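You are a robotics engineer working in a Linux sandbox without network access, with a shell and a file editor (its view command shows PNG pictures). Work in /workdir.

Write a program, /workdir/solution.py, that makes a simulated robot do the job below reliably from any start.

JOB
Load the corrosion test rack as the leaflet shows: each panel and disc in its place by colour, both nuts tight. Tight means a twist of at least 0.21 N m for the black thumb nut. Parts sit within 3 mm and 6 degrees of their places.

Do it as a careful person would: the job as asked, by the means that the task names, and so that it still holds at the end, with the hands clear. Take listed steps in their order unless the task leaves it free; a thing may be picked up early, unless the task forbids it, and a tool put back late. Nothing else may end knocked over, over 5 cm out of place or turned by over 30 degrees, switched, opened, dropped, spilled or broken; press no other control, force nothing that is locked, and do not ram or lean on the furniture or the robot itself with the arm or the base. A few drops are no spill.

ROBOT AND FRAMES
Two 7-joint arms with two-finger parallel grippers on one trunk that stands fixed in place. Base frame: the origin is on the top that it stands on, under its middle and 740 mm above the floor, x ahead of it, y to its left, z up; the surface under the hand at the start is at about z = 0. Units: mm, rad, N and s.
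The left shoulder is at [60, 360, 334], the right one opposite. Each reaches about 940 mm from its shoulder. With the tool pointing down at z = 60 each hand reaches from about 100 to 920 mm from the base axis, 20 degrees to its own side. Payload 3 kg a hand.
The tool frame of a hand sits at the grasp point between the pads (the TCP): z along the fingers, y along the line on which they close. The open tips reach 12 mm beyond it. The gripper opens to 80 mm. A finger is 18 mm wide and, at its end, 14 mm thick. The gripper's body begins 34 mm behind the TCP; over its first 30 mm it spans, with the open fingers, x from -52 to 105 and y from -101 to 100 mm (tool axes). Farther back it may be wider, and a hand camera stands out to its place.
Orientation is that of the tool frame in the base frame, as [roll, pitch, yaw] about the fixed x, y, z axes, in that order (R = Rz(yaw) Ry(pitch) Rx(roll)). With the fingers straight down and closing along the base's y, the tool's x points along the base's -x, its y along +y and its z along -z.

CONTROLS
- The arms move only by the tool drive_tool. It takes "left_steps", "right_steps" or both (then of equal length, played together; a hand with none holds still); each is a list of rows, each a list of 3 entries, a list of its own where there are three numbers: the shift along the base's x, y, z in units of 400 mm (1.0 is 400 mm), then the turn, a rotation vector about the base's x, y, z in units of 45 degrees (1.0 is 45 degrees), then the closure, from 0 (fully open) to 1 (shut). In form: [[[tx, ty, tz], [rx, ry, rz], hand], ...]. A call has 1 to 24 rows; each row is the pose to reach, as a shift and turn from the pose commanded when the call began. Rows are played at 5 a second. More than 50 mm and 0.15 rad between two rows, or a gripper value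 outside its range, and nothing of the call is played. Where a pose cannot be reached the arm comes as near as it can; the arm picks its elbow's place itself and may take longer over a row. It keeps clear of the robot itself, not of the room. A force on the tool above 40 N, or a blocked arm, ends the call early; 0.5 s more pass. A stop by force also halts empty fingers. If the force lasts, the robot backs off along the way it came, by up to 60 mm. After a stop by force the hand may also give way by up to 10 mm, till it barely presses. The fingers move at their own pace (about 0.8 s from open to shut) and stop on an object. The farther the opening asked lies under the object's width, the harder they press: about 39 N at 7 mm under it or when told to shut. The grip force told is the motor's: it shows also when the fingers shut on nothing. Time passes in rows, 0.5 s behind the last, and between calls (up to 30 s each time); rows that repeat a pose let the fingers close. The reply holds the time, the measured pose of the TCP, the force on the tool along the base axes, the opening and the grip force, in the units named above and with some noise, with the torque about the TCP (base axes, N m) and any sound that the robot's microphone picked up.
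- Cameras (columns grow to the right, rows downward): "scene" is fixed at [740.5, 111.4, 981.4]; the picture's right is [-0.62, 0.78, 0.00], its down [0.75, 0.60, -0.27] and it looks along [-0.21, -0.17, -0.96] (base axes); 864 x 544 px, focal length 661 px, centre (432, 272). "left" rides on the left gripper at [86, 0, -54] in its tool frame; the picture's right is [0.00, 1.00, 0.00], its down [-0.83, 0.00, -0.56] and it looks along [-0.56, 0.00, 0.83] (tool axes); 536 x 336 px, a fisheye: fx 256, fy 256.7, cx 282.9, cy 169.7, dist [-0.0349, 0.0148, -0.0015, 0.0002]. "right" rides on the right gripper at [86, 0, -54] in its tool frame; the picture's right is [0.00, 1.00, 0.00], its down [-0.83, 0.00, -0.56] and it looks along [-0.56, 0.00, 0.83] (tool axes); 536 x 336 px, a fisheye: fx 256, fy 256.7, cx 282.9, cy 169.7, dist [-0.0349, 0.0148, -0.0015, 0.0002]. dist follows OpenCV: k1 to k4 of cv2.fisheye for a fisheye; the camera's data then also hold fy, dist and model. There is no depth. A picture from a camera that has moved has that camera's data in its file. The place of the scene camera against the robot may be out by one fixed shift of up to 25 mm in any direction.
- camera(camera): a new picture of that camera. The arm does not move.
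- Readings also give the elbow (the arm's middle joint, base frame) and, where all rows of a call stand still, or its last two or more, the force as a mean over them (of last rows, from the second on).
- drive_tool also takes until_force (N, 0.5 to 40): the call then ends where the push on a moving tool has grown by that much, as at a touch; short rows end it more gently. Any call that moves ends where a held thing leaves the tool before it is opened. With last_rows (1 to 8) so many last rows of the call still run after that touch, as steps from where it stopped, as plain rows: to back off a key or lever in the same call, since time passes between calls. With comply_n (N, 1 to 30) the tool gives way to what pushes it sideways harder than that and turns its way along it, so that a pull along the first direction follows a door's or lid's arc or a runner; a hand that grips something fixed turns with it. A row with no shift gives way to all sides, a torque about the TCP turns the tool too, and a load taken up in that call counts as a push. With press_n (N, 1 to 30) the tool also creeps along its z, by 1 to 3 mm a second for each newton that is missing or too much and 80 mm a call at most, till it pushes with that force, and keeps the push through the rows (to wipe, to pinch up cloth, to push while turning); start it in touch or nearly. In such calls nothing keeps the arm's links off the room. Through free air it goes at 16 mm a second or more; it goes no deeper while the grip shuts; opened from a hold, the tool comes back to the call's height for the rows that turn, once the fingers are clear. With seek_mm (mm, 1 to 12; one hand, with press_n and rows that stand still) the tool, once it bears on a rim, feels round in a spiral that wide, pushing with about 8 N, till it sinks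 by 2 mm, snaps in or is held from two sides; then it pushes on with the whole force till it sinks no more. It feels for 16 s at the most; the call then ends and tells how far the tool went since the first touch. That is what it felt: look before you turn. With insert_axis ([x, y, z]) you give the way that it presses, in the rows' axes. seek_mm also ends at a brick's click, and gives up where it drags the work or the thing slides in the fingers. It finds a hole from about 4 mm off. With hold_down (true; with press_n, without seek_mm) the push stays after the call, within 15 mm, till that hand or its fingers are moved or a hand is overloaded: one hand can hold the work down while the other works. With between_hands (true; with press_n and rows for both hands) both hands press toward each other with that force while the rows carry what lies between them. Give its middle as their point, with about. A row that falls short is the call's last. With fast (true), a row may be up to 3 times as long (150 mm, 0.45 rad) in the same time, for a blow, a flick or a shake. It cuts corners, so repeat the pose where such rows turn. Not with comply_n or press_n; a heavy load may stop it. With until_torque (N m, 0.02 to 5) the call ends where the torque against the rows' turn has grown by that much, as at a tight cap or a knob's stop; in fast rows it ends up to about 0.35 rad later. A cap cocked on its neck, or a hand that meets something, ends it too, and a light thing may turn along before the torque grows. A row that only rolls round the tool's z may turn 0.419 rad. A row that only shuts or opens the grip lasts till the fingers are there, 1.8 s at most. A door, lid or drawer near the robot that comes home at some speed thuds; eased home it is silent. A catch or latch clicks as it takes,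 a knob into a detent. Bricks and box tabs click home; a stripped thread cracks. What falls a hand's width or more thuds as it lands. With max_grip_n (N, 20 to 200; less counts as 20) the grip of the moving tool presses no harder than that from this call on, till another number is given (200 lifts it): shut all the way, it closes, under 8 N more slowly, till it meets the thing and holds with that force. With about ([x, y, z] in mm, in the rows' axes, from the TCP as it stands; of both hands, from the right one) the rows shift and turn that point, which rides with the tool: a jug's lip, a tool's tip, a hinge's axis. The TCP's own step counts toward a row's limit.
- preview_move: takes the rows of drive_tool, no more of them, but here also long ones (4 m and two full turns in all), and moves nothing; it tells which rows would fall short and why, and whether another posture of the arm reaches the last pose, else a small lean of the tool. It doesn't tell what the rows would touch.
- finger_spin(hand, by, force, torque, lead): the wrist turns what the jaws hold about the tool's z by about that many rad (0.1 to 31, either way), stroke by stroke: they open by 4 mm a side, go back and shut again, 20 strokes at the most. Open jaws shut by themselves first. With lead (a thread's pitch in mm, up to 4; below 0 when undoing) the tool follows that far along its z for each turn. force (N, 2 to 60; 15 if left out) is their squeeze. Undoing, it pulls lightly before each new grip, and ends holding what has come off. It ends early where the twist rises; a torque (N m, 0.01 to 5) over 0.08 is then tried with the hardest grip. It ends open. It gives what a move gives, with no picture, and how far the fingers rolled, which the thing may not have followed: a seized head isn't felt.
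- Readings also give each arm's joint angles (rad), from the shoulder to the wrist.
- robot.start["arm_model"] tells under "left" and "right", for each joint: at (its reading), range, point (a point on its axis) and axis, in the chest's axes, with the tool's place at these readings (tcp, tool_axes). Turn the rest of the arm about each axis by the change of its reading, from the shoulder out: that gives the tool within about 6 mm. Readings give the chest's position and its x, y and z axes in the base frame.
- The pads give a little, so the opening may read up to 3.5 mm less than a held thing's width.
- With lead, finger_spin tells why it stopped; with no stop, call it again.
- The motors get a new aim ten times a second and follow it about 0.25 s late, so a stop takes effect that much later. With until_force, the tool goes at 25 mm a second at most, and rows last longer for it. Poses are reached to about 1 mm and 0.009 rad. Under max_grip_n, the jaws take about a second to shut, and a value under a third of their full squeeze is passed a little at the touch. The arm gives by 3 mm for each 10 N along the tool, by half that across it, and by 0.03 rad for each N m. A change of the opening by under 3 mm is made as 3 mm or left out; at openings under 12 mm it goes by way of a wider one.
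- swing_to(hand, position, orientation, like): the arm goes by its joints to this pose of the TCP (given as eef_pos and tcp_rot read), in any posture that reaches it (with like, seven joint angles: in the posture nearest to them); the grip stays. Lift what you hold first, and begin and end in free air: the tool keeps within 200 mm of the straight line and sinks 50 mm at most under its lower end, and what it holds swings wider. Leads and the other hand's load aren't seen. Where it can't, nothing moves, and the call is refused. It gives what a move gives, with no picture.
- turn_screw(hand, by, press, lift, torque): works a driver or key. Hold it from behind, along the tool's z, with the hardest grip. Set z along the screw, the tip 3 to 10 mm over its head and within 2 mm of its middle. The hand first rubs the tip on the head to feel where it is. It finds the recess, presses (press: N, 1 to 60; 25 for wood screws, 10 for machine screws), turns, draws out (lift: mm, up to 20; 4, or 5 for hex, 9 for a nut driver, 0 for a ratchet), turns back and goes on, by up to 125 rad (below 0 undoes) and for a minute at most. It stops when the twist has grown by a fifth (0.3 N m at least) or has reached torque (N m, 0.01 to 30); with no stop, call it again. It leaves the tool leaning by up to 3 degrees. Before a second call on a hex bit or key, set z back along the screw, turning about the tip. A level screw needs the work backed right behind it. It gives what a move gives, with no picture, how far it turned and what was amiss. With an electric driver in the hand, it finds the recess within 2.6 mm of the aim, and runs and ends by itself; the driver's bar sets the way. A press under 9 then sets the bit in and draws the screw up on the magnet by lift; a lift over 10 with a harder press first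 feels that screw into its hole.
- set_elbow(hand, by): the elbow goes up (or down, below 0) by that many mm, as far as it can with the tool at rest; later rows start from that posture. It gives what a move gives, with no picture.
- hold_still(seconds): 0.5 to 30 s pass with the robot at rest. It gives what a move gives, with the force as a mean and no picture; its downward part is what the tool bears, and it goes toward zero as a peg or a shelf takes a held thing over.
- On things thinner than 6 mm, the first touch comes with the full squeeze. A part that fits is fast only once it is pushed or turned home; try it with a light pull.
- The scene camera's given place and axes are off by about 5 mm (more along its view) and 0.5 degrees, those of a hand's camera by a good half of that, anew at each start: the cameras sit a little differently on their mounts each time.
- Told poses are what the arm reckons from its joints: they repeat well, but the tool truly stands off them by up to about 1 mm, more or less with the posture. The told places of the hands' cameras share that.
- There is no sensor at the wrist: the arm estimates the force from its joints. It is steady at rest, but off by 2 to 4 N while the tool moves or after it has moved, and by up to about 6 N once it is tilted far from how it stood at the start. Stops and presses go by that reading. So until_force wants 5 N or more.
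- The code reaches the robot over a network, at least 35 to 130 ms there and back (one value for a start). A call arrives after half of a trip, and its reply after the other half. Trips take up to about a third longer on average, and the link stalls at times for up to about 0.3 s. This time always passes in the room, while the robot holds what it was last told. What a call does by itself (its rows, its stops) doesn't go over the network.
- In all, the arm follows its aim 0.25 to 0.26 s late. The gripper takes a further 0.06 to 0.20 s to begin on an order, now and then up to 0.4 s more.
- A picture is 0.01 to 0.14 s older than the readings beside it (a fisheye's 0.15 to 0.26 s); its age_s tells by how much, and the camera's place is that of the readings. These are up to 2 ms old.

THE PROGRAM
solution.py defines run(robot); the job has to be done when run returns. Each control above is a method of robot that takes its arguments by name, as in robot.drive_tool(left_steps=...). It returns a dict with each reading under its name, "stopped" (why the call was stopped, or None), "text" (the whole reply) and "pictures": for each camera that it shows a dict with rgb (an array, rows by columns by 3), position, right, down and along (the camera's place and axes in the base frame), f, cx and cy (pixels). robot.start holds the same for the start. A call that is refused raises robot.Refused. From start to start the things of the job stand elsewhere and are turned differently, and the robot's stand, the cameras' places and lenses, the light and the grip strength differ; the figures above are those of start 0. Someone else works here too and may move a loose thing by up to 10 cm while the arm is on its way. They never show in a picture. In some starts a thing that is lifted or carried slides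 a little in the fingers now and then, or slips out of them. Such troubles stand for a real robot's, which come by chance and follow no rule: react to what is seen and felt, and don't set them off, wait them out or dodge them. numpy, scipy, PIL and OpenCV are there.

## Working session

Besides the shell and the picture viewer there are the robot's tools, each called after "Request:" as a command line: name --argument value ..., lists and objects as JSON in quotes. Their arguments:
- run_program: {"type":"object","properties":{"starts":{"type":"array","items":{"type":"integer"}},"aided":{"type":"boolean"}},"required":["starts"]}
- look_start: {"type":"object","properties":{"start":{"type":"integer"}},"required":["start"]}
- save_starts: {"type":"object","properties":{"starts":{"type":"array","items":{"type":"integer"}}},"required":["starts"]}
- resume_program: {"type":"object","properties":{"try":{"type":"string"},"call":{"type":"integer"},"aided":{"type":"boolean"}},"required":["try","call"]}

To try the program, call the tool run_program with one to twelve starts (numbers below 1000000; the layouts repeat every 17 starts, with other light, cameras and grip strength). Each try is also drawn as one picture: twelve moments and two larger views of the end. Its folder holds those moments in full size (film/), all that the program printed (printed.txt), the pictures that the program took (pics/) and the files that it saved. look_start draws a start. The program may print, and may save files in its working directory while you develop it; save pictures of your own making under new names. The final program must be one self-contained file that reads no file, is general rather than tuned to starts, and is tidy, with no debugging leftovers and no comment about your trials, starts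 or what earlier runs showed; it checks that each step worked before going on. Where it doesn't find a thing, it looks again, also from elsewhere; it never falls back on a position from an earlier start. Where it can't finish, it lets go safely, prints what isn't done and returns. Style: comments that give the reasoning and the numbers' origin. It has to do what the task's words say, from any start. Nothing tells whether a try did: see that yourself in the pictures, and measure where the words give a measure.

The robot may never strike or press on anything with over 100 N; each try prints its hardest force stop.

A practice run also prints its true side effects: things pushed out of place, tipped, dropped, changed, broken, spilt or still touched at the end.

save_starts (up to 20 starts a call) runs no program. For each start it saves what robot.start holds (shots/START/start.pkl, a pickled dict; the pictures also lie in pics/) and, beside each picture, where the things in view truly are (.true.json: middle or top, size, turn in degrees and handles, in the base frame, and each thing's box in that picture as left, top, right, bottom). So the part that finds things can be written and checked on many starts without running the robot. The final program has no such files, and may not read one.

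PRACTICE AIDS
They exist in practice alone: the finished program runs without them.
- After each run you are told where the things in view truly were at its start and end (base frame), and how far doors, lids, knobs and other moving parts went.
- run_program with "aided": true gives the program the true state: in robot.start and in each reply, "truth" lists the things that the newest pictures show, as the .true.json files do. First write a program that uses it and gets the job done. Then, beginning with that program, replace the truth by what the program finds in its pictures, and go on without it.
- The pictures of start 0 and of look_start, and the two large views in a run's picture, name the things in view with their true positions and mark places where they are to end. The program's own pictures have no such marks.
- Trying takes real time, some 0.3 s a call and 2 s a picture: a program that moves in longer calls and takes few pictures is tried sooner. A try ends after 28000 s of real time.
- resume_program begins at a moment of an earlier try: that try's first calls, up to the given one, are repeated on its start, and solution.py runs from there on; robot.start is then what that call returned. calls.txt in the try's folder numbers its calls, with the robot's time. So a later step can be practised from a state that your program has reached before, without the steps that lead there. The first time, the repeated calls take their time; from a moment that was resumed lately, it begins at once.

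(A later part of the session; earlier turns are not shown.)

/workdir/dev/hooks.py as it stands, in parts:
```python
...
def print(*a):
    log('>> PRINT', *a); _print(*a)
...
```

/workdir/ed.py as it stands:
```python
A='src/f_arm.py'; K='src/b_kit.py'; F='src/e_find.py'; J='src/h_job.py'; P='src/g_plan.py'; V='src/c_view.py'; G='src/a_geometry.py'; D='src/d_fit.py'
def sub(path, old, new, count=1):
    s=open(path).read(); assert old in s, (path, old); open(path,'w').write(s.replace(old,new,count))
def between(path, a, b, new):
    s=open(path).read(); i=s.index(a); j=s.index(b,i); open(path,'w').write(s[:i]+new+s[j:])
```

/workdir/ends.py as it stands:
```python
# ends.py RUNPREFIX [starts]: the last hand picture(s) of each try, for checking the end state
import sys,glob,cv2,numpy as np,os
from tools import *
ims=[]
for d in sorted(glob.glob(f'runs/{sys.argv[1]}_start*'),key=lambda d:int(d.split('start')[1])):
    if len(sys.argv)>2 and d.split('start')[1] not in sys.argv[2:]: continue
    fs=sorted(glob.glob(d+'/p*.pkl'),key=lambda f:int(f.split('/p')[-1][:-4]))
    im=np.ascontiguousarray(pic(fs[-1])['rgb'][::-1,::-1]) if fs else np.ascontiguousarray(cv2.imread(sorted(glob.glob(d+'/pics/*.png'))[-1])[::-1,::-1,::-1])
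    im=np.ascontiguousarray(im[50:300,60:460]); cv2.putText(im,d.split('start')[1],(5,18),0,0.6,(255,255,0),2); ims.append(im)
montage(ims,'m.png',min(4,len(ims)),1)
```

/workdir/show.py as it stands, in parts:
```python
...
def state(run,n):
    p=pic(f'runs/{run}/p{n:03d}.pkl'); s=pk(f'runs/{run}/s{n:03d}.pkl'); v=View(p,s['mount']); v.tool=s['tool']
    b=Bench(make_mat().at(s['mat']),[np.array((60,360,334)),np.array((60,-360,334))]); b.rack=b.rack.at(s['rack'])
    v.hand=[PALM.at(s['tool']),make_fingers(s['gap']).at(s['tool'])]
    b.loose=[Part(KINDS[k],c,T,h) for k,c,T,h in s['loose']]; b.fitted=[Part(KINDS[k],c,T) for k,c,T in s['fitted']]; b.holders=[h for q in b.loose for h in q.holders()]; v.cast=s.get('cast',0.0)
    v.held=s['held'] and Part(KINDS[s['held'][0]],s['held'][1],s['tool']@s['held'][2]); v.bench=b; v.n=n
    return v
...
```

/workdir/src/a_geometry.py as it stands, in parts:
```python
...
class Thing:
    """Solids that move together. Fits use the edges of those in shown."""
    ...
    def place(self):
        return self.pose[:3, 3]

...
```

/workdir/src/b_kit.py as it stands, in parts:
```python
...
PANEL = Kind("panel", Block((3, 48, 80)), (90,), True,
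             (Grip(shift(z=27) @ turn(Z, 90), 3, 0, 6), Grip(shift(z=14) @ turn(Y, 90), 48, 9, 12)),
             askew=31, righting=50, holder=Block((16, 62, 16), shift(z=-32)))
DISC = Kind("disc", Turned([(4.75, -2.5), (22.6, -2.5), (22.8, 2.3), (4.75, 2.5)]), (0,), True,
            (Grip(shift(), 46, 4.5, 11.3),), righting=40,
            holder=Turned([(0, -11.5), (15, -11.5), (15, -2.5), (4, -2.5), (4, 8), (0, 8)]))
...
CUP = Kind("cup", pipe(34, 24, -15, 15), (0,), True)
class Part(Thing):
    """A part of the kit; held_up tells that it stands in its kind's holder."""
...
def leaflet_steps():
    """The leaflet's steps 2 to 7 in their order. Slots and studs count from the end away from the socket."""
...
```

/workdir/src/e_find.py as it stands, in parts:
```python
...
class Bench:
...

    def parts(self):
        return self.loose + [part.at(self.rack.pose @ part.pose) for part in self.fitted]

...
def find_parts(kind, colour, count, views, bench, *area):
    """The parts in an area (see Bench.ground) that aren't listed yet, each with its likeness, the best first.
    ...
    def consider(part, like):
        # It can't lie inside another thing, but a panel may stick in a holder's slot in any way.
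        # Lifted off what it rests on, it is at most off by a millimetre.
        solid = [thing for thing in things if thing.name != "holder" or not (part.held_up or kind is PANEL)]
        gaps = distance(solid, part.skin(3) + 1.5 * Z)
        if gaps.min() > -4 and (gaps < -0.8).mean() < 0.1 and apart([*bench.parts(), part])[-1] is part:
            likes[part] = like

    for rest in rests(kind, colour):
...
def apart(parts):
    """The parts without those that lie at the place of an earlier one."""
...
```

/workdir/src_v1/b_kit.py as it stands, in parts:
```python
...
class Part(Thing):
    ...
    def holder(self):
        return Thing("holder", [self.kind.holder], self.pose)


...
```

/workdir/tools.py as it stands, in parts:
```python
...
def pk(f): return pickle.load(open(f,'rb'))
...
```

```bash
cd /workdir; c(){ sed -E 's/ q\[[^]]*\]//; s/ T-?[0-9.]+//' | cut -c1-230; }; echo == 131; grep -a -B12 -A12 'PRINT Trying' runs/038_start131/log.txt | c; for s in 119 124; do echo == $s; grep -a -B6 -A4 -E 'stopped in row.*(above|40)' runs/038_start$s/log.txt | grep -a -v -E 'TOUCH.*XX' | c | head -24; done
```

```text
== 131
#349 camera right
>> SEATED white spacer on stud 1 1 [-0.03  0.02  0.44] [ 0.7   0.62 -0.  ] 0.71 0.71 True
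#351 t635 drive r n14  p[572.8, -364.4, 59.5] F[0.0, -1.8, 1.1] gap34.0/0  
#352 camera right
>> recognise white spacer [572.4 -364.9 8.1] z[0.00 -0.00 1.00] h120.0 -> [572.1 -363.4 7.7] z[-0.00 0.00 1.00] h120.0 0.41
#353 t636 drive r n2  p[571.7, -363.7, 36.5] F[-0.3, -1.2, 0.3] gap34.0/0  
#354 t637 drive r n5 until_force=9 p[572.1, -363.5, 14.1] F[-0.2, -1.4, 1.1] gap34.0/0  
#355 t638 drive r n1 max_grip_n=200.0 p[572.1, -363.5, 14.2] F[-0.3, -1.3, 1.3] gap19.1/32  
#356 t640 drive r n4  p[572.2, -363.3, 44.8] F[0.2, -0.7, 1.1] gap19.1/32  
>> PICKED 0s white spacer [572.4 -364.9 8.1] z[0.00 -0.00 1.00] h0.0 right stage None held [-0.1 -0.0 6.5] z[-0.00 0.00 -1.00] h179.7
#358 t641 drive r n17  p[548.9, -306.8, 152.1] F[0.5, 0.0, 1.8] gap0.0/24 stopped in row 5: the held thing left the tool {'heard': 'thud'}
#359 t642 drive r n1  p[548.8, -306.8, 151.8] F[0.1, -0.7, 1.8] gap30.0/0  {'heard': 'thud, thud'}
>> PRINT Trying again: the white spacer slipped out of the fingers.
#361 t648 drive r n24  p[464.2, -300.4, 243.5] F[0.9, 0.4, 1.3] gap30.0/0  
#362 camera right
#364 t653 drive r n24  p[572.0, -388.5, 242.5] F[-0.6, 0.4, 1.9] gap30.0/0  
#365 camera right
>> lean 1s white spacer [573.9 -199.1 18.9] z[0.49 0.58 0.65] h44.8 0.49
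>> lean 1s white spacer [620.7 -246.3 16.3] z[-0.69 -0.08 0.72] h-179.9 0.46
>> find white spacer 3s 
#367 t660 drive r n14  p[757.9, -181.5, 59.2] F[0.1, -0.5, 0.7] gap34.0/0  
#368 camera right
>> recognise white spacer [758.1 -182.2 7.9] z[0.00 0.00 1.00] h135.0 -> [757.5 -180.6 7.7] z[0.00 0.01 1.00] h135.0 0.54
#369 t661 drive r n2  p[757.6, -180.2, 36.0] F[0.1, -0.1, 1.1] gap34.0/0  
#370 t662 drive r n5 until_force=9 p[757.7, -180.8, 14.3] F[0.4, -0.8, 1.6] gap34.0/0  
== 119
#244 t487 drive r n16  p[500.0, -1.5, 138.2] F[0.1, 2.8, 0.3] gap45.0/38  
#245 t488 set_e r n0 by=300 p[499.8, -1.4, 138.6] F[-1.4, 2.8, -0.3] gap45.0/38  
#246 camera right
>> sight [-0.8 0.5 4.3] z[0.02 -0.00 -1.00] h-179.9 agree 0.70 0.70 0.64 True rack [465.1 11.2 0.0] z[0.00 0.00 1.00] h0.2 
#247 t489 drive r n2  p[500.5, -0.3, 132.3] F[-1.8, -0.2, 0.8] gap45.0/37  
#248 t491 drive r n10 until_force=9 p[500.9, -0.1, 126.9] F[-0.5, 0.6, 0.3] gap45.0/38 stopped in row 3: TOUCH 
#249 t497 drive r n3 press_n=8 seek_mm=4 insert_axis=[-0.0, -0.0, -1.0] p[498.1, -1.4, 87.0] F[-1.8, 2.6, 1.1] gap45.0/38 stopped in row 3: it sank and bears again, or is held from two sides {'the right tool went since the first t
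>> LOWER copper disc on stud 2 True
#250 t498 drive r n1  p[498.1, -1.4, 87.0] F[-1.4, 3.2, 0.6] gap53.0/0  
#251 t500 drive r n2  p[498.1, -1.4, 87.0] F[-1.4, 3.1, 0.5] gap53.0/0  
#252 t501 drive r n4  p[497.8, -1.1, 132.2] F[0.3, 0.6, -0.3] gap53.0/0  
--
>> PICKED 0s white spacer [650.8 -316.3 15.9] z[-0.00 -0.00 1.00] h0.0 right stage None held [0.7 -0.0 6.3] z[0.00 0.00 -1.00] h-179.8
#279 t548 drive r n19  p[499.3, -2.5, 148.0] F[1.7, 2.3, 0.3] gap19.2/38  
#280 camera right
>> sight [0.2 0.6 6.3] z[-0.02 0.00 -1.00] h-179.8 agree 0.68 0.64 0.63 True rack [465.0 9.0 0.0] z[0.00 0.00 1.00] h-0.4 
#281 t550 drive r n2  p[499.9, -2.3, 138.9] F[-1.0, 0.1, 0.0] gap19.2/38  
#282 t551 drive r n11 until_force=9 p[500.2, -1.8, 134.6] F[0.1, 1.7, 2.2] gap19.2/38 stopped in row 3: TOUCH 
#283 t557 drive r n3 press_n=8 seek_mm=4 insert_axis=[-0.0, -0.0, -1.0] p[497.8, -2.8, 86.7] F[0.6, 2.6, -0.2] gap19.2/38 stopped in row 3: the force on the tool passed its limit at 40 N (the readings are from after the stop) {'th
>> LOWER white spacer on stud 2 True
#284 t559 drive r n1  p[497.9, -2.8, 86.7] F[0.3, 2.5, -0.3] gap27.2/0  
#285 t560 drive r n2  p[497.9, -2.8, 86.7] F[0.5, 2.4, -0.1] gap27.2/0  
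#286 t561 drive r n4  p[497.6, -3.1, 131.9] F[1.2, 0.7, -1.3] gap27.2/0  
--
== 124
>> PICKED 0s brass disc [519.6 -250.7 19.3] z[-0.00 0.00 1.00] h0.0 H right stage None held [-0.2 0.0 4.2] z[0.00 -0.00 -1.00] h179.9
#301 t564 drive r n12  p[484.3, -59.3, 139.0] F[0.5, 0.1, -1.7] gap45.1/31  
#302 camera right
>> sight [-0.5 0.5 4.3] z[0.00 -0.02 -1.00] h179.9 agree 0.74 0.75 0.49 True rack [392.5 -17.0 0.0] z[0.00 0.00 1.00] h44.9 
#303 t565 drive r n2  p[484.3, -60.6, 131.8] F[-0.7, -0.1, -1.6] gap45.1/31  
#304 t566 drive r n10 until_force=9 p[485.8, -60.3, 127.6] F[-0.7, -1.0, 0.0] gap45.1/31 stopped in row 3: TOUCH 
#305 t573 drive r n3 press_n=8 seek_mm=4 insert_axis=[-0.0, -0.0, -1.0] p[484.0, -59.5, 86.8] F[-0.7, -0.4, 0.3] gap45.1/30 stopped in row 3: it sank and bears again, or is held from two sides {'the right tool went since the first
>> LOWER brass disc on stud 1 True
#306 t575 drive r n1  p[484.0, -59.6, 86.8] F[-0.2, -0.3, -0.1] gap53.0/0  
#307 t576 drive r n2  p[484.0, -59.5, 86.8] F[-0.1, -0.3, -0.2] gap53.0/0  
#308 t577 drive r n4  p[483.9, -59.7, 131.9] F[0.2, -0.6, -0.8] gap53.0/0  
--
>> PICKED 0s brass disc [473.1 -204.4 19.0] z[-0.00 0.00 1.00] h0.0 H right stage None held [-0.3 0.0 4.4] z[0.00 -0.00 -1.00] h179.9
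#386 t686 drive r n12  p[425.0, -0.6, 138.8] F[0.3, -0.4, -1.3] gap44.0/32  
#387 camera right
>> sight [0.3 0.2 4.0] z[-0.00 -0.01 -1.00] h179.9 agree 0.72 0.72 0.45 True rack [392.4 -16.8 0.0] z[0.00 0.00 1.00] h44.9 
#388 t688 drive r n2  p[425.4, -0.8, 131.4] F[-0.2, 0.3, -1.4] gap44.0/31  
#389 t689 drive r n10 until_force=9 p[425.5, -0.7, 126.6] F[-1.2, -1.1, -0.2] gap43.8/31 stopped in row 3: TOUCH 
#390 t693 drive r n3 press_n=8 seek_mm=4 insert_axis=[-0.0, -0.0, -1.0] p[424.4, -1.1, 86.9] F[-1.7, -0.6, -1.3] gap43.8/30 stopped in row 3: the force on the tool passed its limit at 40 N (the readings are from after the stop) {'
>> LOWER brass disc on stud 2 True
#391 t694 drive r n1  p[424.4, -1.1, 86.8] F[-1.6, -0.5, -0.4] gap51.7/0  
#392 t695 drive r n2  p[424.4, -1.1, 86.8] F[-1.7, -0.5, -0.5] gap51.7/0  
#393 t696 drive r n4  p[424.9, -0.2, 131.6] F[0.3, -0.1, -0.5] gap51.7/0  
```

```bash
cd /workdir && c(){ sed -E 's/ q\[[^]]*\]//; s/ T-?[0-9.]+//' | cut -c1-200; }; awk '/PRINT Trying again: the steel disc slipped/{n++} n>=2' runs/038_start132/log.txt | grep -a -E '>>|max_grip|camera' | c | head -64; cat mix.py
```

```text
>> PRINT Trying again: the steel disc slipped out of the fingers.
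#354 camera right
#357 camera right
>> lean 1s steel disc [431.1 -283.0 7.6] z[-0.08 -0.06 0.99] h-120.2 0.61
>> lean 1s steel disc [380.6 -314.0 31.5] z[0.49 0.45 0.75] h45.3 0.15
>> find steel disc 3s 0.49 [433, -290, 19] t0H
#360 camera right
#363 camera right
>> lean 1s steel disc [431.4 -283.2 8.9] z[-0.07 -0.06 1.00] h-90.4 0.7
>> find steel disc 1s 0.52 [433, -288, 19] t0H
>> inspect steel disc [433.3 -289.6 19.3] z[-0.00 0.00 1.00] h0.0 H -> steel disc [432.6 -288.4 19.0] z[-0.00 0.01 1.00] h0.0 H
#366 camera right
>> recognise steel disc [432.6 -288.4 19.0] z[-0.00 0.01 1.00] h0.0 H -> [425.3 -284.9 18.7] z[0.01 0.01 1.00] h-0.0 0.58
#369 t663 drive r n1 max_grip_n=200.0 p[425.5, -285.1, 29.1] F[0.7, 0.6, 0.2] gap0.0/33  
>> pick raised the jaws didn't shut on the steel disc
>> PRINT Trying again: the jaws didn't shut on the steel disc.
#374 camera right
#378 camera right
>> lean 1s steel disc [431.5 -282.9 7.2] z[-0.10 -0.01 0.99] h135.4 0.73
>> lean 1s steel disc [387.4 -309.8 19.3] z[-0.36 0.30 0.89] h134.7 0.13
>> find steel disc 3s 0.45 [434, -289, 19] t0H
#381 camera right
#384 camera right
>> lean 1s steel disc [431.5 -282.8 7.3] z[-0.10 -0.07 0.99] h135.9 0.75
>> find steel disc 1s 0.49 [433, -289, 19] t0H
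>> inspect steel disc [433.9 -289.2 19.3] z[-0.00 0.00 1.00] h0.0 H -> steel disc [432.9 -288.6 19.0] z[0.00 0.01 1.00] h0.0 H
#387 camera right
>> recognise steel disc [432.9 -288.6 19.0] z[0.00 0.01 1.00] h0.0 H -> [425.0 -285.1 18.7] z[0.01 0.01 1.00] h-0.0 0.54
#390 t700 drive r n1 max_grip_n=200.0 p[425.4, -285.1, 28.7] F[1.0, 0.3, 0.3] gap0.0/32  
>> pick raised the jaws didn't shut on the steel disc
>> PRINT Trying again: the jaws didn't shut on the steel disc.
#395 camera right
#399 camera right
>> lean 1s steel disc [431.2 -283.0 7.9] z[-0.08 0.01 1.00] h75.7 0.73
>> lean 1s steel disc [379.7 -306.6 25.8] z[0.73 0.32 0.61] h49.7 0.12
>> find steel disc 3s 0.49 [426, -281, 19] t0H
#402 camera right
#405 camera right
>> lean 1s steel disc [431.6 -282.9 7.6] z[-0.09 -0.08 0.99] h-135.0 0.75
>> find steel disc 1s 0.50 [432, -288, 19] t0H
>> inspect steel disc [426.4 -280.6 19.4] z[0.00 -0.00 1.00] h0.0 H -> steel disc [432.4 -288.2 19.1] z[0.00 0.01 1.00] h-0.0 H
#408 camera right
>> recognise steel disc [432.4 -288.2 19.1] z[0.00 0.01 1.00] h-0.0 H -> [424.7 -284.7 18.7] z[0.01 0.01 1.00] h-0.0 0.57
#411 t737 drive r n1 max_grip_n=200.0 p[424.8, -285.2, 27.2] F[0.3, 0.7, 0.7] gap0.0/32  
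>> pick raised the jaws didn't shut on the steel disc
>> PRINT Trying again: the jaws didn't shut on the steel disc.
#416 camera right
#420 camera right
>> lean 1s steel disc [431.2 -282.8 7.7] z[-0.09 0.01 1.00] h90.7 0.72
>> lean 1s steel disc [390.0 -315.9 26.3] z[0.04 0.68 0.73] h73.9 0.14
>> find steel disc 3s 0.48 [426, -280, 19] t0H
#423 camera right
#426 camera right
>> lean 1s steel disc [431.6 -282.7 7.3] z[-0.10 -0.07 0.99] h-164.8 0.75
>> find steel disc 1s 0.51 [432, -288, 19] t0H
>> inspect steel disc [425.9 -280.2 19.4] z[0.00 -0.00 1.00] h0.0 H -> steel disc [432.4 -288.3 19.2] z[0.00 0.01 1.00] h-0.0 H
#429 camera right
>> recognise steel disc [432.4 -288.3 19.2] z[0.00 0.01 1.00] h-0.0 H -> [425.0 -284.9 18.8] z[0.01 0.01 1.00] h-0.0 0.57
#432 t773 drive r n1 max_grip_n=200.0 p[425.2, -284.6, 27.9] F[0.6, 0.7, 0.8] gap0.0/31  
>> pick raised the jaws didn't shut on the steel disc
>> PRINT Trying again: the jaws didn't shut on the steel disc.
#437 camera right
#442 camera right
>> lean 1s steel disc [431.3 -282.7 6.9] z[-0.11 -0.04 0.99] h-150.0 0.73
# mix.py run:N ... [-o] [-b]: montage across runs
import sys; from show import *
ims=[]; sc=1.5 if '-b' in sys.argv else 1
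for a in sys.argv[1:]:
    if a[0]=='-': continue
    r,n=a.split(':'); run=[d.split('/')[-1] for d in glob.glob('runs/'+r.replace('_','_start'))][0]; N=numbers(run); v=state(run,min(N,key=lambda k:abs(k-int(n))))
    im=overlay(v,[v.bench.rack,*v.bench.parts()]+([v.held] if v.held else []),sc=2) if '-o' in sys.argv else np.ascontiguousarray(v.rgb[::-1,::-1])
    im=cv2.resize(im,(int(536*sc),int(336*sc)),interpolation=cv2.INTER_AREA); cv2.putText(im,f'{r}:{v.n}',(5,18),0,0.6,(255,255,0),2); ims.append(im)
montage(ims,'m.png',2 if sc>1 or len(ims)==4 else min(3,len(ims)),1)
```

```bash
cd /workdir && c(){ sed -E 's/ q\[[^]]*\]//; s/ T-?[0-9.]+//' | cut -c1-200; }; grep -a -A32 '^#442 ' runs/038_start132/log.txt | grep -a -E '>>|max_grip|camera|until' | c | head -24; python3 mix.py 038_132:360 038_132:363 038_132:366 038_131:362 038_131:365 038_131:352
```

```text
#442 camera right
>> lean 1s steel disc [431.3 -282.7 6.9] z[-0.11 -0.04 0.99] h-150.0 0.73
>> lean 1s steel disc [387.0 -307.9 16.5] z[-0.22 0.40 0.89] h88.8 0.14
>> find steel disc 3s 0.46 [433, -289, 19] t0H
#445 camera right
#448 camera right
>> lean 1s steel disc [431.5 -282.9 7.9] z[-0.09 -0.07 0.99] h-164.8 0.76
>> find steel disc 1s 0.49 [432, -287, 19] t0H
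>> inspect steel disc [433.5 -288.7 19.3] z[-0.00 0.00 1.00] h0.0 H -> steel disc [432.3 -287.2 19.1] z[0.00 0.00 1.00] h-0.0 H
#451 camera right
>> recognise steel disc [432.3 -287.2 19.1] z[0.00 0.00 1.00] h-0.0 H -> [425.0 -285.0 18.8] z[0.02 0.01 1.00] h-0.0 0.58
#453 t810 drive r n5 until_force=9 p[424.7, -284.3, 29.1] F[0.0, 0.7, 0.7] gap59.8/0  
#454 t811 drive r n1 max_grip_n=200.0 p[424.7, -284.3, 29.1] F[0.0, 0.7, 0.7] gap0.0/33  
>> pick raised the jaws didn't shut on the steel disc
>> PRINT Trying again: the jaws didn't shut on the steel disc.
#459 camera right
#464 camera right
>> lean 1s steel disc [431.0 -282.8 7.5] z[-0.10 -0.01 0.99] h120.6 0.73
>> lean 1s steel disc [383.1 -306.0 22.9] z[0.10 0.20 0.97] h89.8 0.14
>> find steel disc 3s 0.46 [433, -289, 19] t0H
#467 camera right
```

View /workdir/v/m.png

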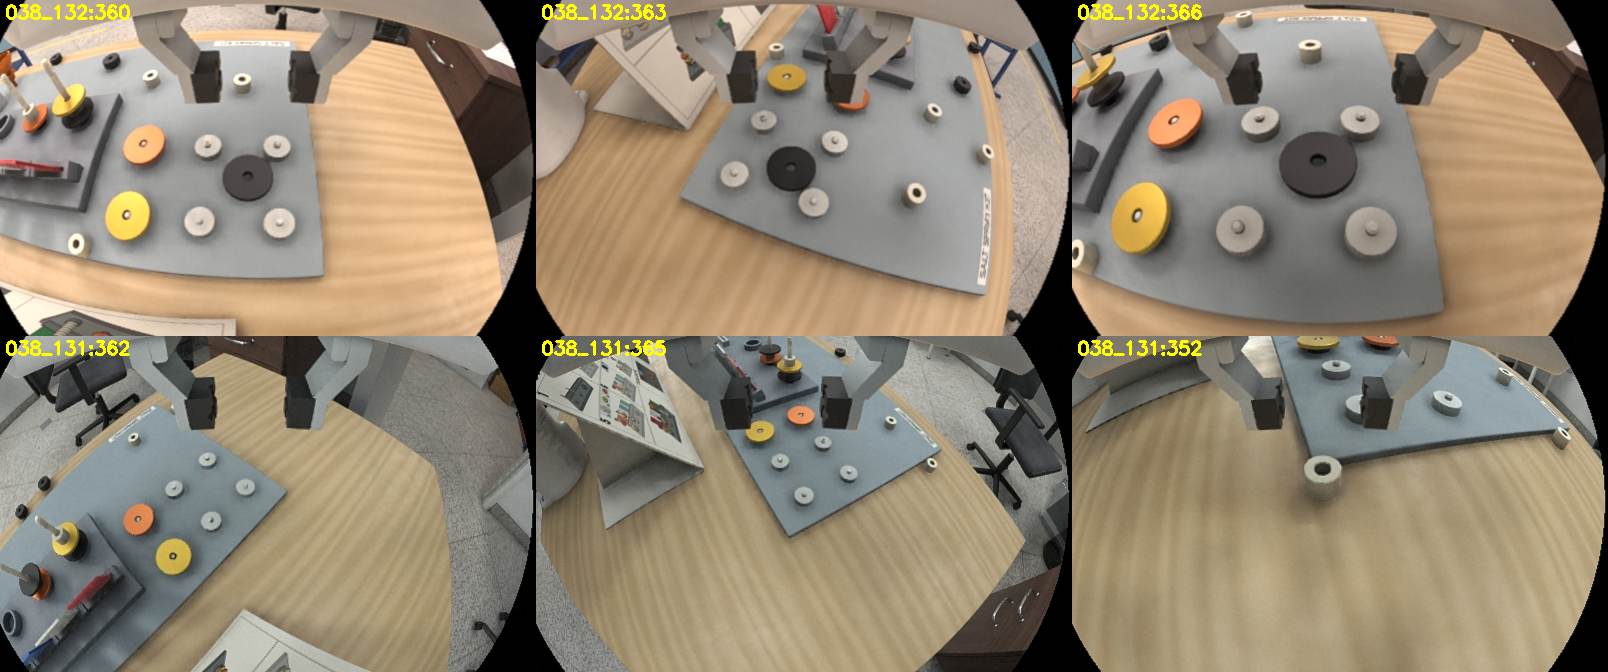

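```bash
cd /workdir && c(){ sed -E 's/ q\[[^]]*\]//; s/ T-?[0-9.]+//' | cut -c1-200; }; awk '/PRINT Trying again: the steel disc slipped/{n++} n==1' runs/038_start132/log.txt | grep -a -E '>>|max_grip|camera' | c | head -14; echo ...; grep -a -A32 '^#467 ' runs/038_start132/log.txt | grep -a -E '>>|max_grip|until' | c | head -12; cat show.py
```

```text
>> PRINT Trying again: the steel disc slipped out of the fingers.
#334 camera right
#337 camera right
>> find steel disc 1s 0.62 [453, -305, 20] t0H
#340 camera right
#343 camera right
>> find steel disc 0s 0.66 [454, -306, 20] t0H
>> inspect steel disc [453.4 -305.2 19.7] z[-0.00 0.00 1.00] h0.0 H -> steel disc [453.9 -305.7 19.8] z[-0.01 0.00 1.00] h0.0 H
#346 camera right
>> recognise steel disc [453.9 -305.7 19.8] z[-0.01 0.00 1.00] h45.0 H -> [454.1 -305.0 19.8] z[-0.01 -0.00 1.00] h45.0 0.48
#349 t627 drive r n1 max_grip_n=200.0 p[456.5, -307.5, 24.9] F[5.1, -4.6, -0.9] gap42.5/43  
>> pick raised the steel disc slipped out of the fingers
...
>> lean 1s steel disc [431.6 -283.0 7.8] z[-0.10 -0.08 0.99] h165.5 0.75
>> find steel disc 1s 0.46 [428, -284, 19] t0H
>> inspect steel disc [433.3 -288.6 19.3] z[-0.00 0.00 1.00] h0.0 H -> steel disc [427.9 -283.8 19.2] z[0.00 0.00 1.00] h-0.0 H
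>> recognise steel disc [427.9 -283.8 19.2] z[0.00 0.00 1.00] h-0.0 H -> [424.0 -284.6 18.9] z[0.01 0.00 1.00] h-0.0 0.57
#475 t848 drive r n5 until_force=9 p[424.2, -283.8, 23.4] F[0.8, 0.7, 1.1] gap59.4/0  
#476 t849 drive r n1 max_grip_n=200.0 p[424.2, -283.7, 23.4] F[1.0, 0.5, 1.2] gap44.3/42  
>> PICKED 0s steel disc [427.9 -283.8 19.2] z[0.00 0.00 1.00] h-0.0 H right stage None held [0.1 0.0 4.5] z[-0.00 -0.00 -1.00] h-180.0
>> sight [-8.5 -0.4 12.7] z[-0.01 0.00 -1.00] h-180.0 agree 0.42 0.65 0.63 True rack [463.2 11.6 0.0] z[0.00 0.00 1.00] h-0.1 
#483 t861 drive r n11 until_force=9 p[503.7, -7.0, 90.2] F[0.6, 0.5, -0.1] gap44.3/43  
>> LOWER steel disc on stud 2 True
>> SEATED steel disc on stud 2 1 [-0.53  0.27 -0.52] [-0.31 -0.33  0.  ] 0.74 0.74 True
>> recognise white spacer [648.1 -188.8 15.6] z[0.00 0.00 1.00] h60.0 -> [643.9 -188.7 15.4] z[0.00 0.01 1.00] h60.0 0.58
# show.py RUN N... [-o] : montage of hand pictures (call numbers; negative = from the end); -o overlays the believed state
from tools import *
import sys,glob
g=src(); globals().update(g)
KINDS={k.name:k for k in (PANEL,DISC,SPACER,NUT,TUBE,FUNNEL,CUP)}
def state(run,n):
    p=pic(f'runs/{run}/p{n:03d}.pkl'); s=pk(f'runs/{run}/s{n:03d}.pkl'); v=View(p,s['mount']); v.tool=s['tool']
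    b=Bench(make_mat().at(s['mat']),[np.array((60,360,334)),np.array((60,-360,334))]); b.rack=b.rack.at(s['rack'])
    v.hand=[PALM.at(s['tool']),make_fingers(s['gap']).at(s['tool'])]
    b.loose=[Part(KINDS[k],c,T,h) for k,c,T,h in s['loose']]; b.fitted=[Part(KINDS[k],c,T) for k,c,T in s['fitted']]; b.holders=[h for q in b.loose for h in q.holders()]; v.cast=s.get('cast',0.0)
    v.held=s['held'] and Part(KINDS[s['held'][0]],s['held'][1],s['tool']@s['held'][2]); v.bench=b; v.n=n
    return v
def numbers(run): return sorted(int(f.split('/p')[-1][:-4]) for f in glob.glob(f'runs/{run}/p*.pkl'))
if __name__=='__main__':
    run=sys.argv[1]; a=[x for x in sys.argv[2:] if x[0]!='-' or x[1].isdigit()]; N=numbers(run); ims=[]
    sc=1.5 if '-b' in sys.argv else 1
    for x in map(int,a):
        v=state(run,N[x] if x<0 else min(N,key=lambda n:abs(n-x)))
        im=overlay(v,[v.bench.rack,*v.bench.parts()]+([v.held] if v.held else []),sc=2) if '-o' in sys.argv else np.ascontiguousarray(v.rgb[::-1,::-1])
        im=cv2.resize(im,(int(536*sc),int(336*sc)),interpolation=cv2.INTER_AREA); cv2.putText(im,str(v.n),(5,18),0,0.6,(255,255,0),2); ims.append(im)
    montage(ims,'m.png',2 if sc>1 or len(ims)==4 else min(3,len(ims)),1)
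```

```bash
cd /workdir && cat > e.py <<'E'
from ed import *
sub(F, '''    def parts(self):
''', '''    def may_hold(self, part):
        """Whether there may be a holder under the part. They are fixed, one for each panel and disc of the kit."""
        alike = [holder for holder in self.holders if holder.solids[0] is part.kind.holder]
        return (len(alike) < sum(seat.part.kind is part.kind for seat in leaflet_steps())
                or any(np.linalg.norm(holder.place - part.place) < 6 for holder in alike))

    def parts(self):
''')
sub(F, '''        if gaps.min() > -4 and (gaps < -0.8).mean() < 0.1 and apart([*bench.parts(), part])[-1] is part:
            likes[part] = like
''', '''        free = gaps.min() > -4 and (gaps < -0.8).mean() < 0.1 and apart([*bench.parts(), part])[-1] is part
        if free and (not part.held_up or bench.may_hold(part)):
            likes[part] = like
''')
E
python3 e.py && cat > t1.py <<'E'
from show import *
def full(run,n,at=None):
    v=state(run,n); s=pk(f'runs/{run}/s{(at or n):03d}.pkl'); b=v.bench
    b.holders=[Thing('holder',[(PANEL if T[2,3]>30 else DISC).holder],T) if name=='holder' else Part(CUP,'white',T) for name,T in s['holders']]
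    return v
if __name__=='__main__':
  for ns in ((334,337),(340,343),(354,357),(360,363),(374,378),(381,384)):
    vs=[full('038_start132',n,334) for n in ns]; b=vs[0].bench; b.loose=[p for p in b.loose if p.colour!='steel']
    for v in vs: v.bench=b
    r=find_parts(DISC,'steel',1,vs,b,np.array([440,-290,10.]),60)
    print(ns,[(p.place.round(1).tolist(),round(p.tilt),p.held_up,round(l,2)) for p,l in r])
  print([h.place.round().tolist() for h in b.holders])
E
python3 t1.py; python3 mix.py 038_132:340 038_132:343 038_132:346
```

```text
(334, 337) [([455.7, -305.9, 16.5], 20, False, np.float64(0.68))]
(340, 343) [([455.0, -305.9, 19.4], 26, False, np.float64(0.73))]
(354, 357) [([431.2, -283.5, 9.7], 0, False, np.float64(0.69))]
(360, 363) [([431.6, -283.3, 10.1], 0, False, np.float64(0.75))]
(374, 378) [([431.5, -283.3, 9.5], 0, False, np.float64(0.69))]
(381, 384) [([431.4, -283.2, 9.4], 0, False, np.float64(0.73))]
[[465.0, -180.0, 19.0], [390.0, -181.0, 19.0], [575.0, 211.0, 24.0], [385.0, 300.0, 48.0], [460.0, 216.0, 48.0], [385.0, 215.0, 47.0], [460.0, 300.0, 48.0], [465.0, -246.0, 19.0], [390.0, -312.0, 19.0], [390.0, -245.0, 19.0], [465.0, -312.0, 19.0]]
```

View /workdir/v/m.png

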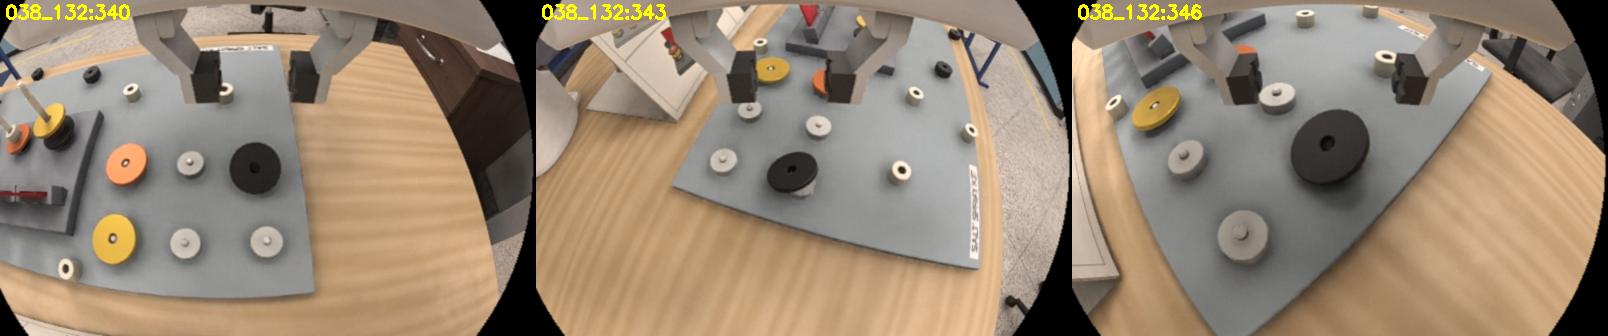

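```bash
cd /workdir; c(){ sed -E 's/ q\[[^]]*\]//; s/ T-?[0-9.]+//; s/ h-?[0-9.]+//g' | cut -c1-170; }; for s in 128 133; do echo == $s; awk '/PRINT Trying/{f=1} /SEATED/{f=0} f' runs/038_start$s/log.txt | grep -a -E '>>|max_grip' | grep -a -v -E 'raised|>> lean|>> inspect|>> sight' | c | head -42; done; python3 ends.py 038
```

```text
== 128
>> PRINT Trying again: the steel disc slipped out of the fingers.
>> find steel disc 1s 0.73 [573, -198, 19] t0H
>> find steel disc 0s 0.71 [573, -198, 20] t0H
>> recognise steel disc [573.4 -198.2 19.7] z[0.00 -0.00 1.00] H -> [573.3 -198.1 20.2] z[0.01 0.01 1.00] 0.71
#254 t512 drive r n1 max_grip_n=200.0 p[572.8, -197.9, 24.8] F[-1.2, 0.6, 0.5] gap45.4/29  
>> PICKED 0s steel disc [573.4 -198.2 19.7] z[0.00 -0.00 1.00] H right stage None held [-0.0 0.0 4.6] z[-0.00 -0.00 -1.00]
>> LOWER steel disc on stud 1 True
>> PRINT Trying again: the steel disc slipped out of the fingers.
>> find steel disc 1s 0.68 [598, -232, 19] t0H
>> find steel disc 0s 0.64 [598, -232, 19] t0H
>> find steel disc 2s 0.30 [598, -232, 20] t0H
>> PRINT Trying again: the steel disc is no longer where it was.
>> find steel disc 1s 0.65 [597, -232, 19] t0H
>> find steel disc 0s 0.64 [598, -232, 19] t0H
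>> find steel disc 2s 0.40 [599, -231, 18] t17
>> PRINT Trying again: the steel disc doesn't lie as was thought.
>> recognise steel disc [598.6 -231.4 17.7] z[-0.25 0.16 0.96] -> [598.5 -231.3 17.8] z[-0.25 0.16 0.96] 0.68
#386 t695 drive r n1 max_grip_n=200.0 p[597.2, -230.4, 23.4] F[-1.0, 1.2, -1.0] gap44.2/29  
>> PICKED 0s steel disc [598.6 -231.4 17.7] z[-0.25 0.16 0.96] right stage None held [-0.1 -0.0 5.9] z[0.00 0.00 -1.00]
>> LOWER steel disc on stud 2 True
== 133
>> PRINT Trying again: the green panel slipped out of the fingers.
>> find green panel 3s 0.74 [217, 147, 48] t1H
>> find green panel 1s 0.68 [217, 147, 49] t1H
>> recognise green panel [217.3 146.9 48.7] z[-0.02 -0.01 1.00] H -> [217.6 147.4 48.5] z[-0.03 -0.02 1.00] 0.69
#226 t478 drive r n1 max_grip_n=200.0 p[216.9, 147.3, 75.6] F[1.6, 1.7, 1.2] gap3.1/22  
>> PICKED 0s green panel [217.3 146.9 48.7] z[-0.02 -0.01 1.00] H right stage None held [0.3 -0.0 27.1] z[-0.00 0.00 -1.00]
>> LOWER green panel in slot 4 True
>> PRINT Trying again: the copper disc slipped out of the fingers.
>> find copper disc 1s 0.75 [602, -333, 19] t0H
>> find copper disc 0s 0.77 [602, -333, 20] t0H
>> recognise copper disc [601.8 -332.7 19.5] z[-0.00 0.00 1.00] H -> [601.7 -332.2 19.5] z[-0.00 -0.00 1.00] 0.78
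#291 t573 drive r n1 max_grip_n=200.0 p[601.6, -332.7, 23.9] F[1.1, -0.6, 0.7] gap45.6/22  
>> PICKED 0s copper disc [601.8 -332.7 19.5] z[-0.00 0.00 1.00] H right stage None held [-0.4 0.0 4.4] z[-0.00 -0.00 -1.00]
>> LOWER copper disc on stud 2 True
>> PRINT Trying again: the white spacer is no longer where it was.
>> find white spacer 3s 0.65 [810, -344, 8] t0
>> find white spacer 0s 0.68 [809, -344, 8] t0
>> recognise white spacer [809.4 -344.4 8.0] z[-0.00 0.00 1.00] -> [809.4 -343.8 7.8] z[0.00 0.00 1.00] 0.56
#329 t632 drive r n1 max_grip_n=200.0 p[809.2, -343.1, 14.4] F[-1.0, 0.1, 0.8] gap18.7/22  
>> PICKED 0s white spacer [809.4 -344.4 8.0] z[-0.00 0.00 1.00] right stage None held [0.3 0.0 6.7] z[0.00 -0.00 -1.00]
>> LOWER white spacer on stud 1 True
```

View /workdir/v/m.png

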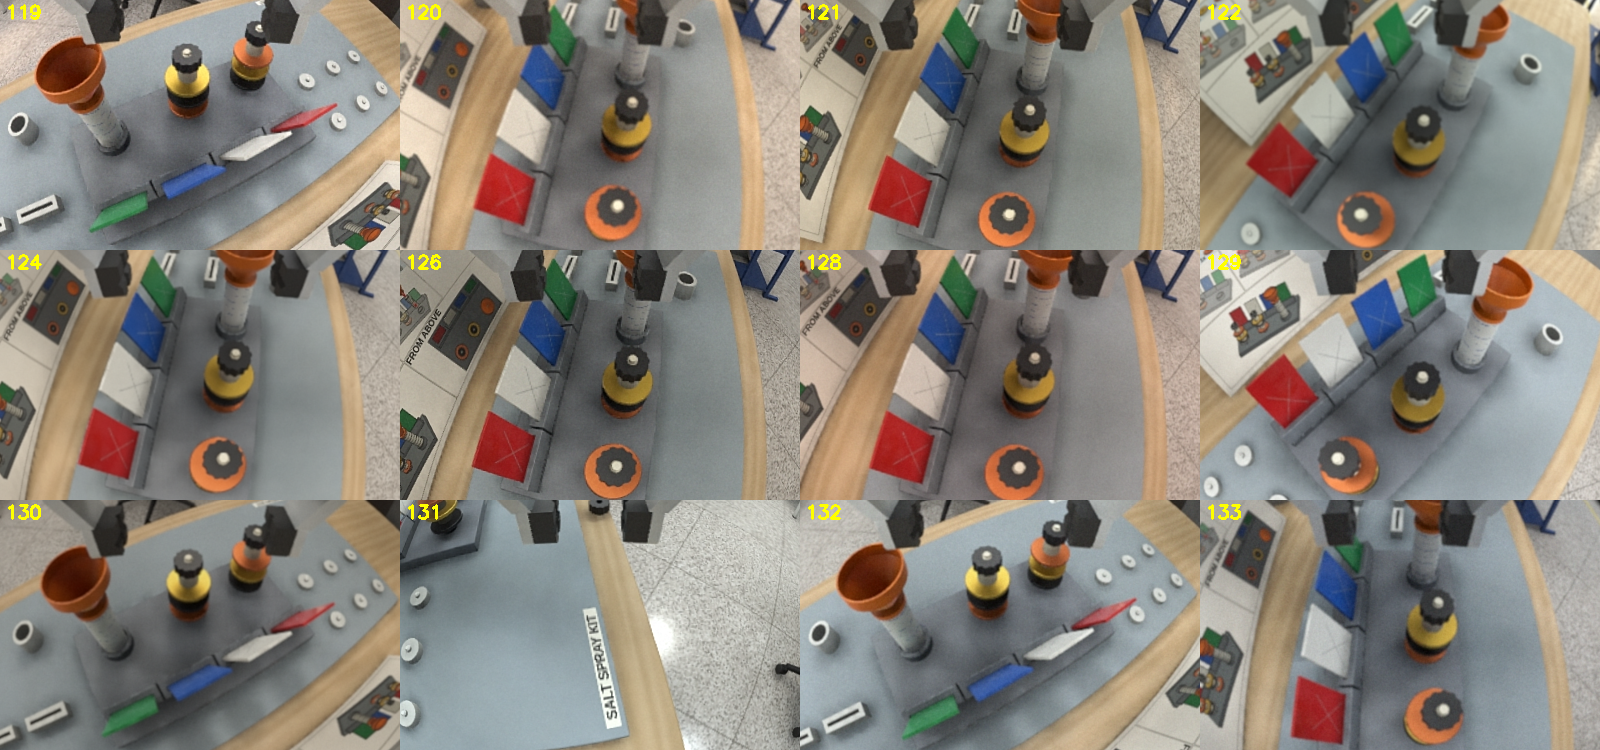

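```bash
cd /workdir && cat np1.py; cat dev/drops.py; grep -a -c 'NO PLAN' runs/027_*/log.txt; grep -a -A14 'PRINT Trying again: the red panel' runs/036_start113/log.txt | grep -a '>>' | cut -c1-170; grep -a -B3 'PRINT Trying again: the red panel' runs/036_start113/log.txt | cut -c1-200
```

```text
# the NO PLAN states of run 027: restore, and say why
from tools import *
import sys,time,glob,types,re
g=src(); globals().update(g)
KINDS={k.name:k for k in (PANEL,DISC,SPACER,NUT,TUBE,FUNNEL,CUP)}
def job_at(run,n):
    s=int(run.split('start')[1]); st=load(s%17); rb=types.SimpleNamespace(start=st); job=Job.__new__(Job); job.robot=rb; job.arms=[Arm(rb,k) for k in PARKS]
    N=sorted(int(f.split('/s')[-1][:-4]) for f in glob.glob(f'runs/{run}/s*.pkl')); k=max(k for k in N if k<=n); s=pk(f'runs/{run}/s{k:03d}.pkl')
    b=job.bench=Bench(make_mat().at(s['mat']),[a.shoulder for a in job.arms]); b.rack=b.rack.at(s['rack'])
    b.loose=[Part(KINDS[k],c,T,h) for k,c,T,h in s['loose']]; b.fitted=[Part(KINDS[k],c,T) for k,c,T in s['fitted']]
    for name,T in s['holders']: b.holders.append(Thing('holder',[(PANEL if T[2,3]>30 else DISC).holder],T) if name=='holder' else Part(CUP,'white',T))
    job.todo=list(leaflet_steps()); job.done=[]; job.shunned=[]; job.denied=[]; job.parked=set(); job.confirmed=None
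    return job
def cases(prefix='027'):
    for f in sorted(glob.glob(f'runs/{prefix}_*/log.txt')):
        n=0
        for l in open(f):
            if l[0]=='#': n=int(l[1:].split()[0])
            if l.startswith('>> NO PLAN'): yield f.split('/')[1],n,l.strip()
def part_of(job,l):
    w=l.split(); colour,kind=w[4],KINDS[w[5]]; P=[float(x) for x in re.search(r'\[([^]]*)\]',l).group(1).split()]
    c=[p for p in job.bench.loose if p.kind is kind and p.colour==colour]
    if c: return min(c,key=lambda p:np.linalg.norm(p.place-P))
    ax=unit([float(x) for x in re.search(r'z\[([^]]*)\]',l).group(1).split()])
    p=Part(kind,colour,shift(*P)@turn(Z,heading(ax))@turn(Y,angle(ax,Z))); job.bench.add(p); return p
def plot(job,part,sc=1.0):
    b=job.bench; im=np.full((440,820,3),255,np.uint8); M=inv(b.mat.pose)
    def px(P): q=apply(M,P); return np.c_[q[:,1]+400,q[:,0]+240].astype(int)
    for th,c in [(b.mat,(200,220,230)),(b.rack,(150,150,150))]+[(h,(0,160,0)) for h in b.holders]+[(p,(0,0,255)) for p in b.parts()]+[(part,(255,0,0))]:
        for s in th.solids[:1]: cv2.polylines(im,[cv2.convexHull(px(apply(th.pose@s.at,s.skin(5))).astype(np.int32))],True,c,2)
    cv2.line(im,(100,30),(750,30),(0,0,0),1)
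    for a in job.arms: cv2.circle(im,tuple(int(x) for x in px(a.shoulder[None])[0]),110,(0,0,0),1)
    return im
if __name__=='__main__':
  ims=[]
  for run,n,l in cases():
    job=job_at(run,n); p=part_of(job,l); sp=Space(job.bench,p); why=Counter()
    for arm,gr in grasps(job.arms,p):
        if not sp.body_clear(gr.pose,6): why['leaflet' if distance(job.bench.walls[:1],apply(gr.pose,sp.body)).min()<6 else 'body-large' if distance(sp.large,apply(gr.pose,sp.body)).min()<6 else 'body-small']+=1
        elif not sp.admit(gr,1.5,False): why['fingers']+=1
        elif min(arm.room(gr.pose),arm.room(raised(gr.pose,130)))<=0.1: why['reach']+=1
        else: why['onward']+=1
    print(run,n,p.name,apply(inv(job.bench.mat.pose),p.place).round(),round(p.tilt),dict(why))
    im=plot(job,p); cv2.putText(im,f'{run[-3:]}:{n}',(5,430),0,1,(0,0,0),2); ims.append(im)
  montage(ims,'m.png',3,0.55)


# practice only: every part is dropped once on its way, to exercise the recoveries
import random
_drop = {'armed': None, 'done': set()}
_rng = random.Random()
_pick0, _drive0, _run0 = Job.pick, Arm.drive, Job.run
def _pick(job, part, seat):
    r = _pick0(job, part, seat)
    if r and seat.name not in _drop['done'] and seat is job.todo[0]:
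        _drop['done'].add(seat.name); _drop['armed'] = r[0]
    return r
def _drive(arm, poses, **options):
    if _drop['armed'] is arm and arm.held is not None and len(poses) > 6 and not options:
        _drop['armed'] = None
        k = _rng.randint(2, min(8, len(poses) - 3))
        rows = arm.rows(poses[:k + 2])
        for row in rows[k - 1:]: row[2] = float(1 - min(80, arm.width + 14) / 80)
        arm.note(arm.robot.drive_tool(**{arm.side + '_steps': rows})); arm.aim = arm.pose
        log('>> DROPPED', arm.held.name, arm.pose[:3, 3])
        arm.robot.hold_still(seconds=1)
        arm.jaws(0)
        return True
    return _drive0(arm, poses, **options)
Job.pick, Arm.drive = _pick, _drive
_check0 = Job.check_seat
Job.tighten = lambda job, arm, seat: None
Job.check_seat = lambda job, arm, seat: None if seat.part.kind is NUT else _check0(job, arm, seat)
def _run1(job):
    _rng.seed(int(abs(job.arms[0].pose[0, 3]) * 10))
    job.survey()
    job.persist(job.make_room, job.todo[0])
    T = job.todo
    order = [T[i] for i in ORDER]
    job.todo = order + [s for s in T if s not in order]
    _drop['done'] |= {T[i].name for i in SPARED(_rng)}
    for seat in order:
        try:
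            job.persist(job.fill, seat); _print('ok', seat.name, round(job.robot.t)); log('>> OK', seat.name)
            job.bench.fitted.append(seat.settled if seat.part.kind is not NUT else seat.part.at(raised(seat.part.pose, 8)))
        except (Hopeless, job.robot.Refused) as e:
            print('HOPELESS', seat.name, e)
            job.leave()
        job.done.append(job.todo.pop(0))
Job.run = _run1
ORDER = [0, 1, 2, 3, 4, 5, 16, 18, 19]
SPARED = lambda rng: rng.sample(range(4), 2)
runs/027_start204/log.txt:3
runs/027_start205/log.txt:2
runs/027_start206/log.txt:3
runs/027_start207/log.txt:1
runs/027_start208/log.txt:1
runs/027_start209/log.txt:3
runs/027_start210/log.txt:3
>> PRINT Trying again: the red panel slipped out of the fingers.
>> find red panel 2s 0.70 [385, 300, 48] t0H
>> find red panel 1s 0.70 [386, 301, 47] t0H
>> inspect red panel [385.3 299.8 47.9] z[-0.00 0.00 1.00] h-0.3 H -> red panel [385.5 300.7 47.5] z[-0.00 -0.00 1.00] h-1.3 H
#83 t205 drive l n4  p[385.5, 300.8, 104.0] F[-1.9, 1.0, -1.4] T-0.22 q[0.2, -0.1, -0.0, 2.9, 0.0, 0.3, -1.4] gap0.0/21 stopped in row 4: the held thing left the tool 
#84 t206 drive l n1  p[385.6, 300.8, 103.9] F[-1.9, 0.8, -1.5] T-0.25 q[0.2, -0.1, -0.0, 2.9, 0.0, 0.3, -1.4] gap30.0/0  
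>> pick raised the red panel slipped out of the fingers
>> PRINT Trying again: the red panel slipped out of the fingers.
```

```bash
cd /workdir && timeout 550 python3 np1.py | cut -c1-200
```

```text
027_start204 112 red panel [-152.  130.   10.] 90 {'leaflet': 60}
027_start204 224 green panel [-183.   98.    2.] 90 {'leaflet': 60}
027_start204 927 orange funnel [ 32. 180.  26.] 72 {'reach': 22, 'onward': 28, 'body-large': 50, 'fingers': 38, 'body-small': 30}
027_start205 119 red panel [-83. 274.  10.] 90 {'body-small': 22, 'body-large': 38}
027_start205 219 green panel [-81. 244.  11.] 89 {'fingers': 28, 'body-small': 4, 'body-large': 24}
027_start206 130 red panel [-116.  276.   51.] 90 {'body-large': 26, 'body-small': 38}
027_start206 290 blue panel [ 127. -118.    9.] 90 {'fingers': 26, 'body-large': 24, 'body-small': 10}
027_start206 329 green panel [  1. 298.  18.] 79 {'body-large': 56}
027_start207 114 red panel [-166.  129.   10.] 90 {'leaflet': 30, 'body-small': 8, 'fingers': 4, 'body-large': 18}
027_start208 228 blue panel [-163.  242.   10.] 90 {'leaflet': 60}
027_start209 214 blue panel [-156.   17.    9.] 90 {'leaflet': 60}
027_start209 558 white tube [ 61. 300.  23.] 90 {'body-large': 112, 'body-small': 6, 'reach': 1, 'onward': 1}
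027_start209 558 white tube [ 61. 300.  23.] 90 {'body-large': 112, 'body-small': 6, 'reach': 1, 'onward': 1}
027_start210 661 blue panel [-154.  114.   10.] 90 {'leaflet': 60}
027_start210 1075 orange funnel [-18.  32.  43.] 69 {'body-small': 108, 'body-large': 24, 'fingers': 24, 'onward': 12}
027_start210 1075 orange funnel [-18.  32.  43.] 69 {'body-small': 108, 'body-large': 24, 'fingers': 24, 'onward': 12}
```

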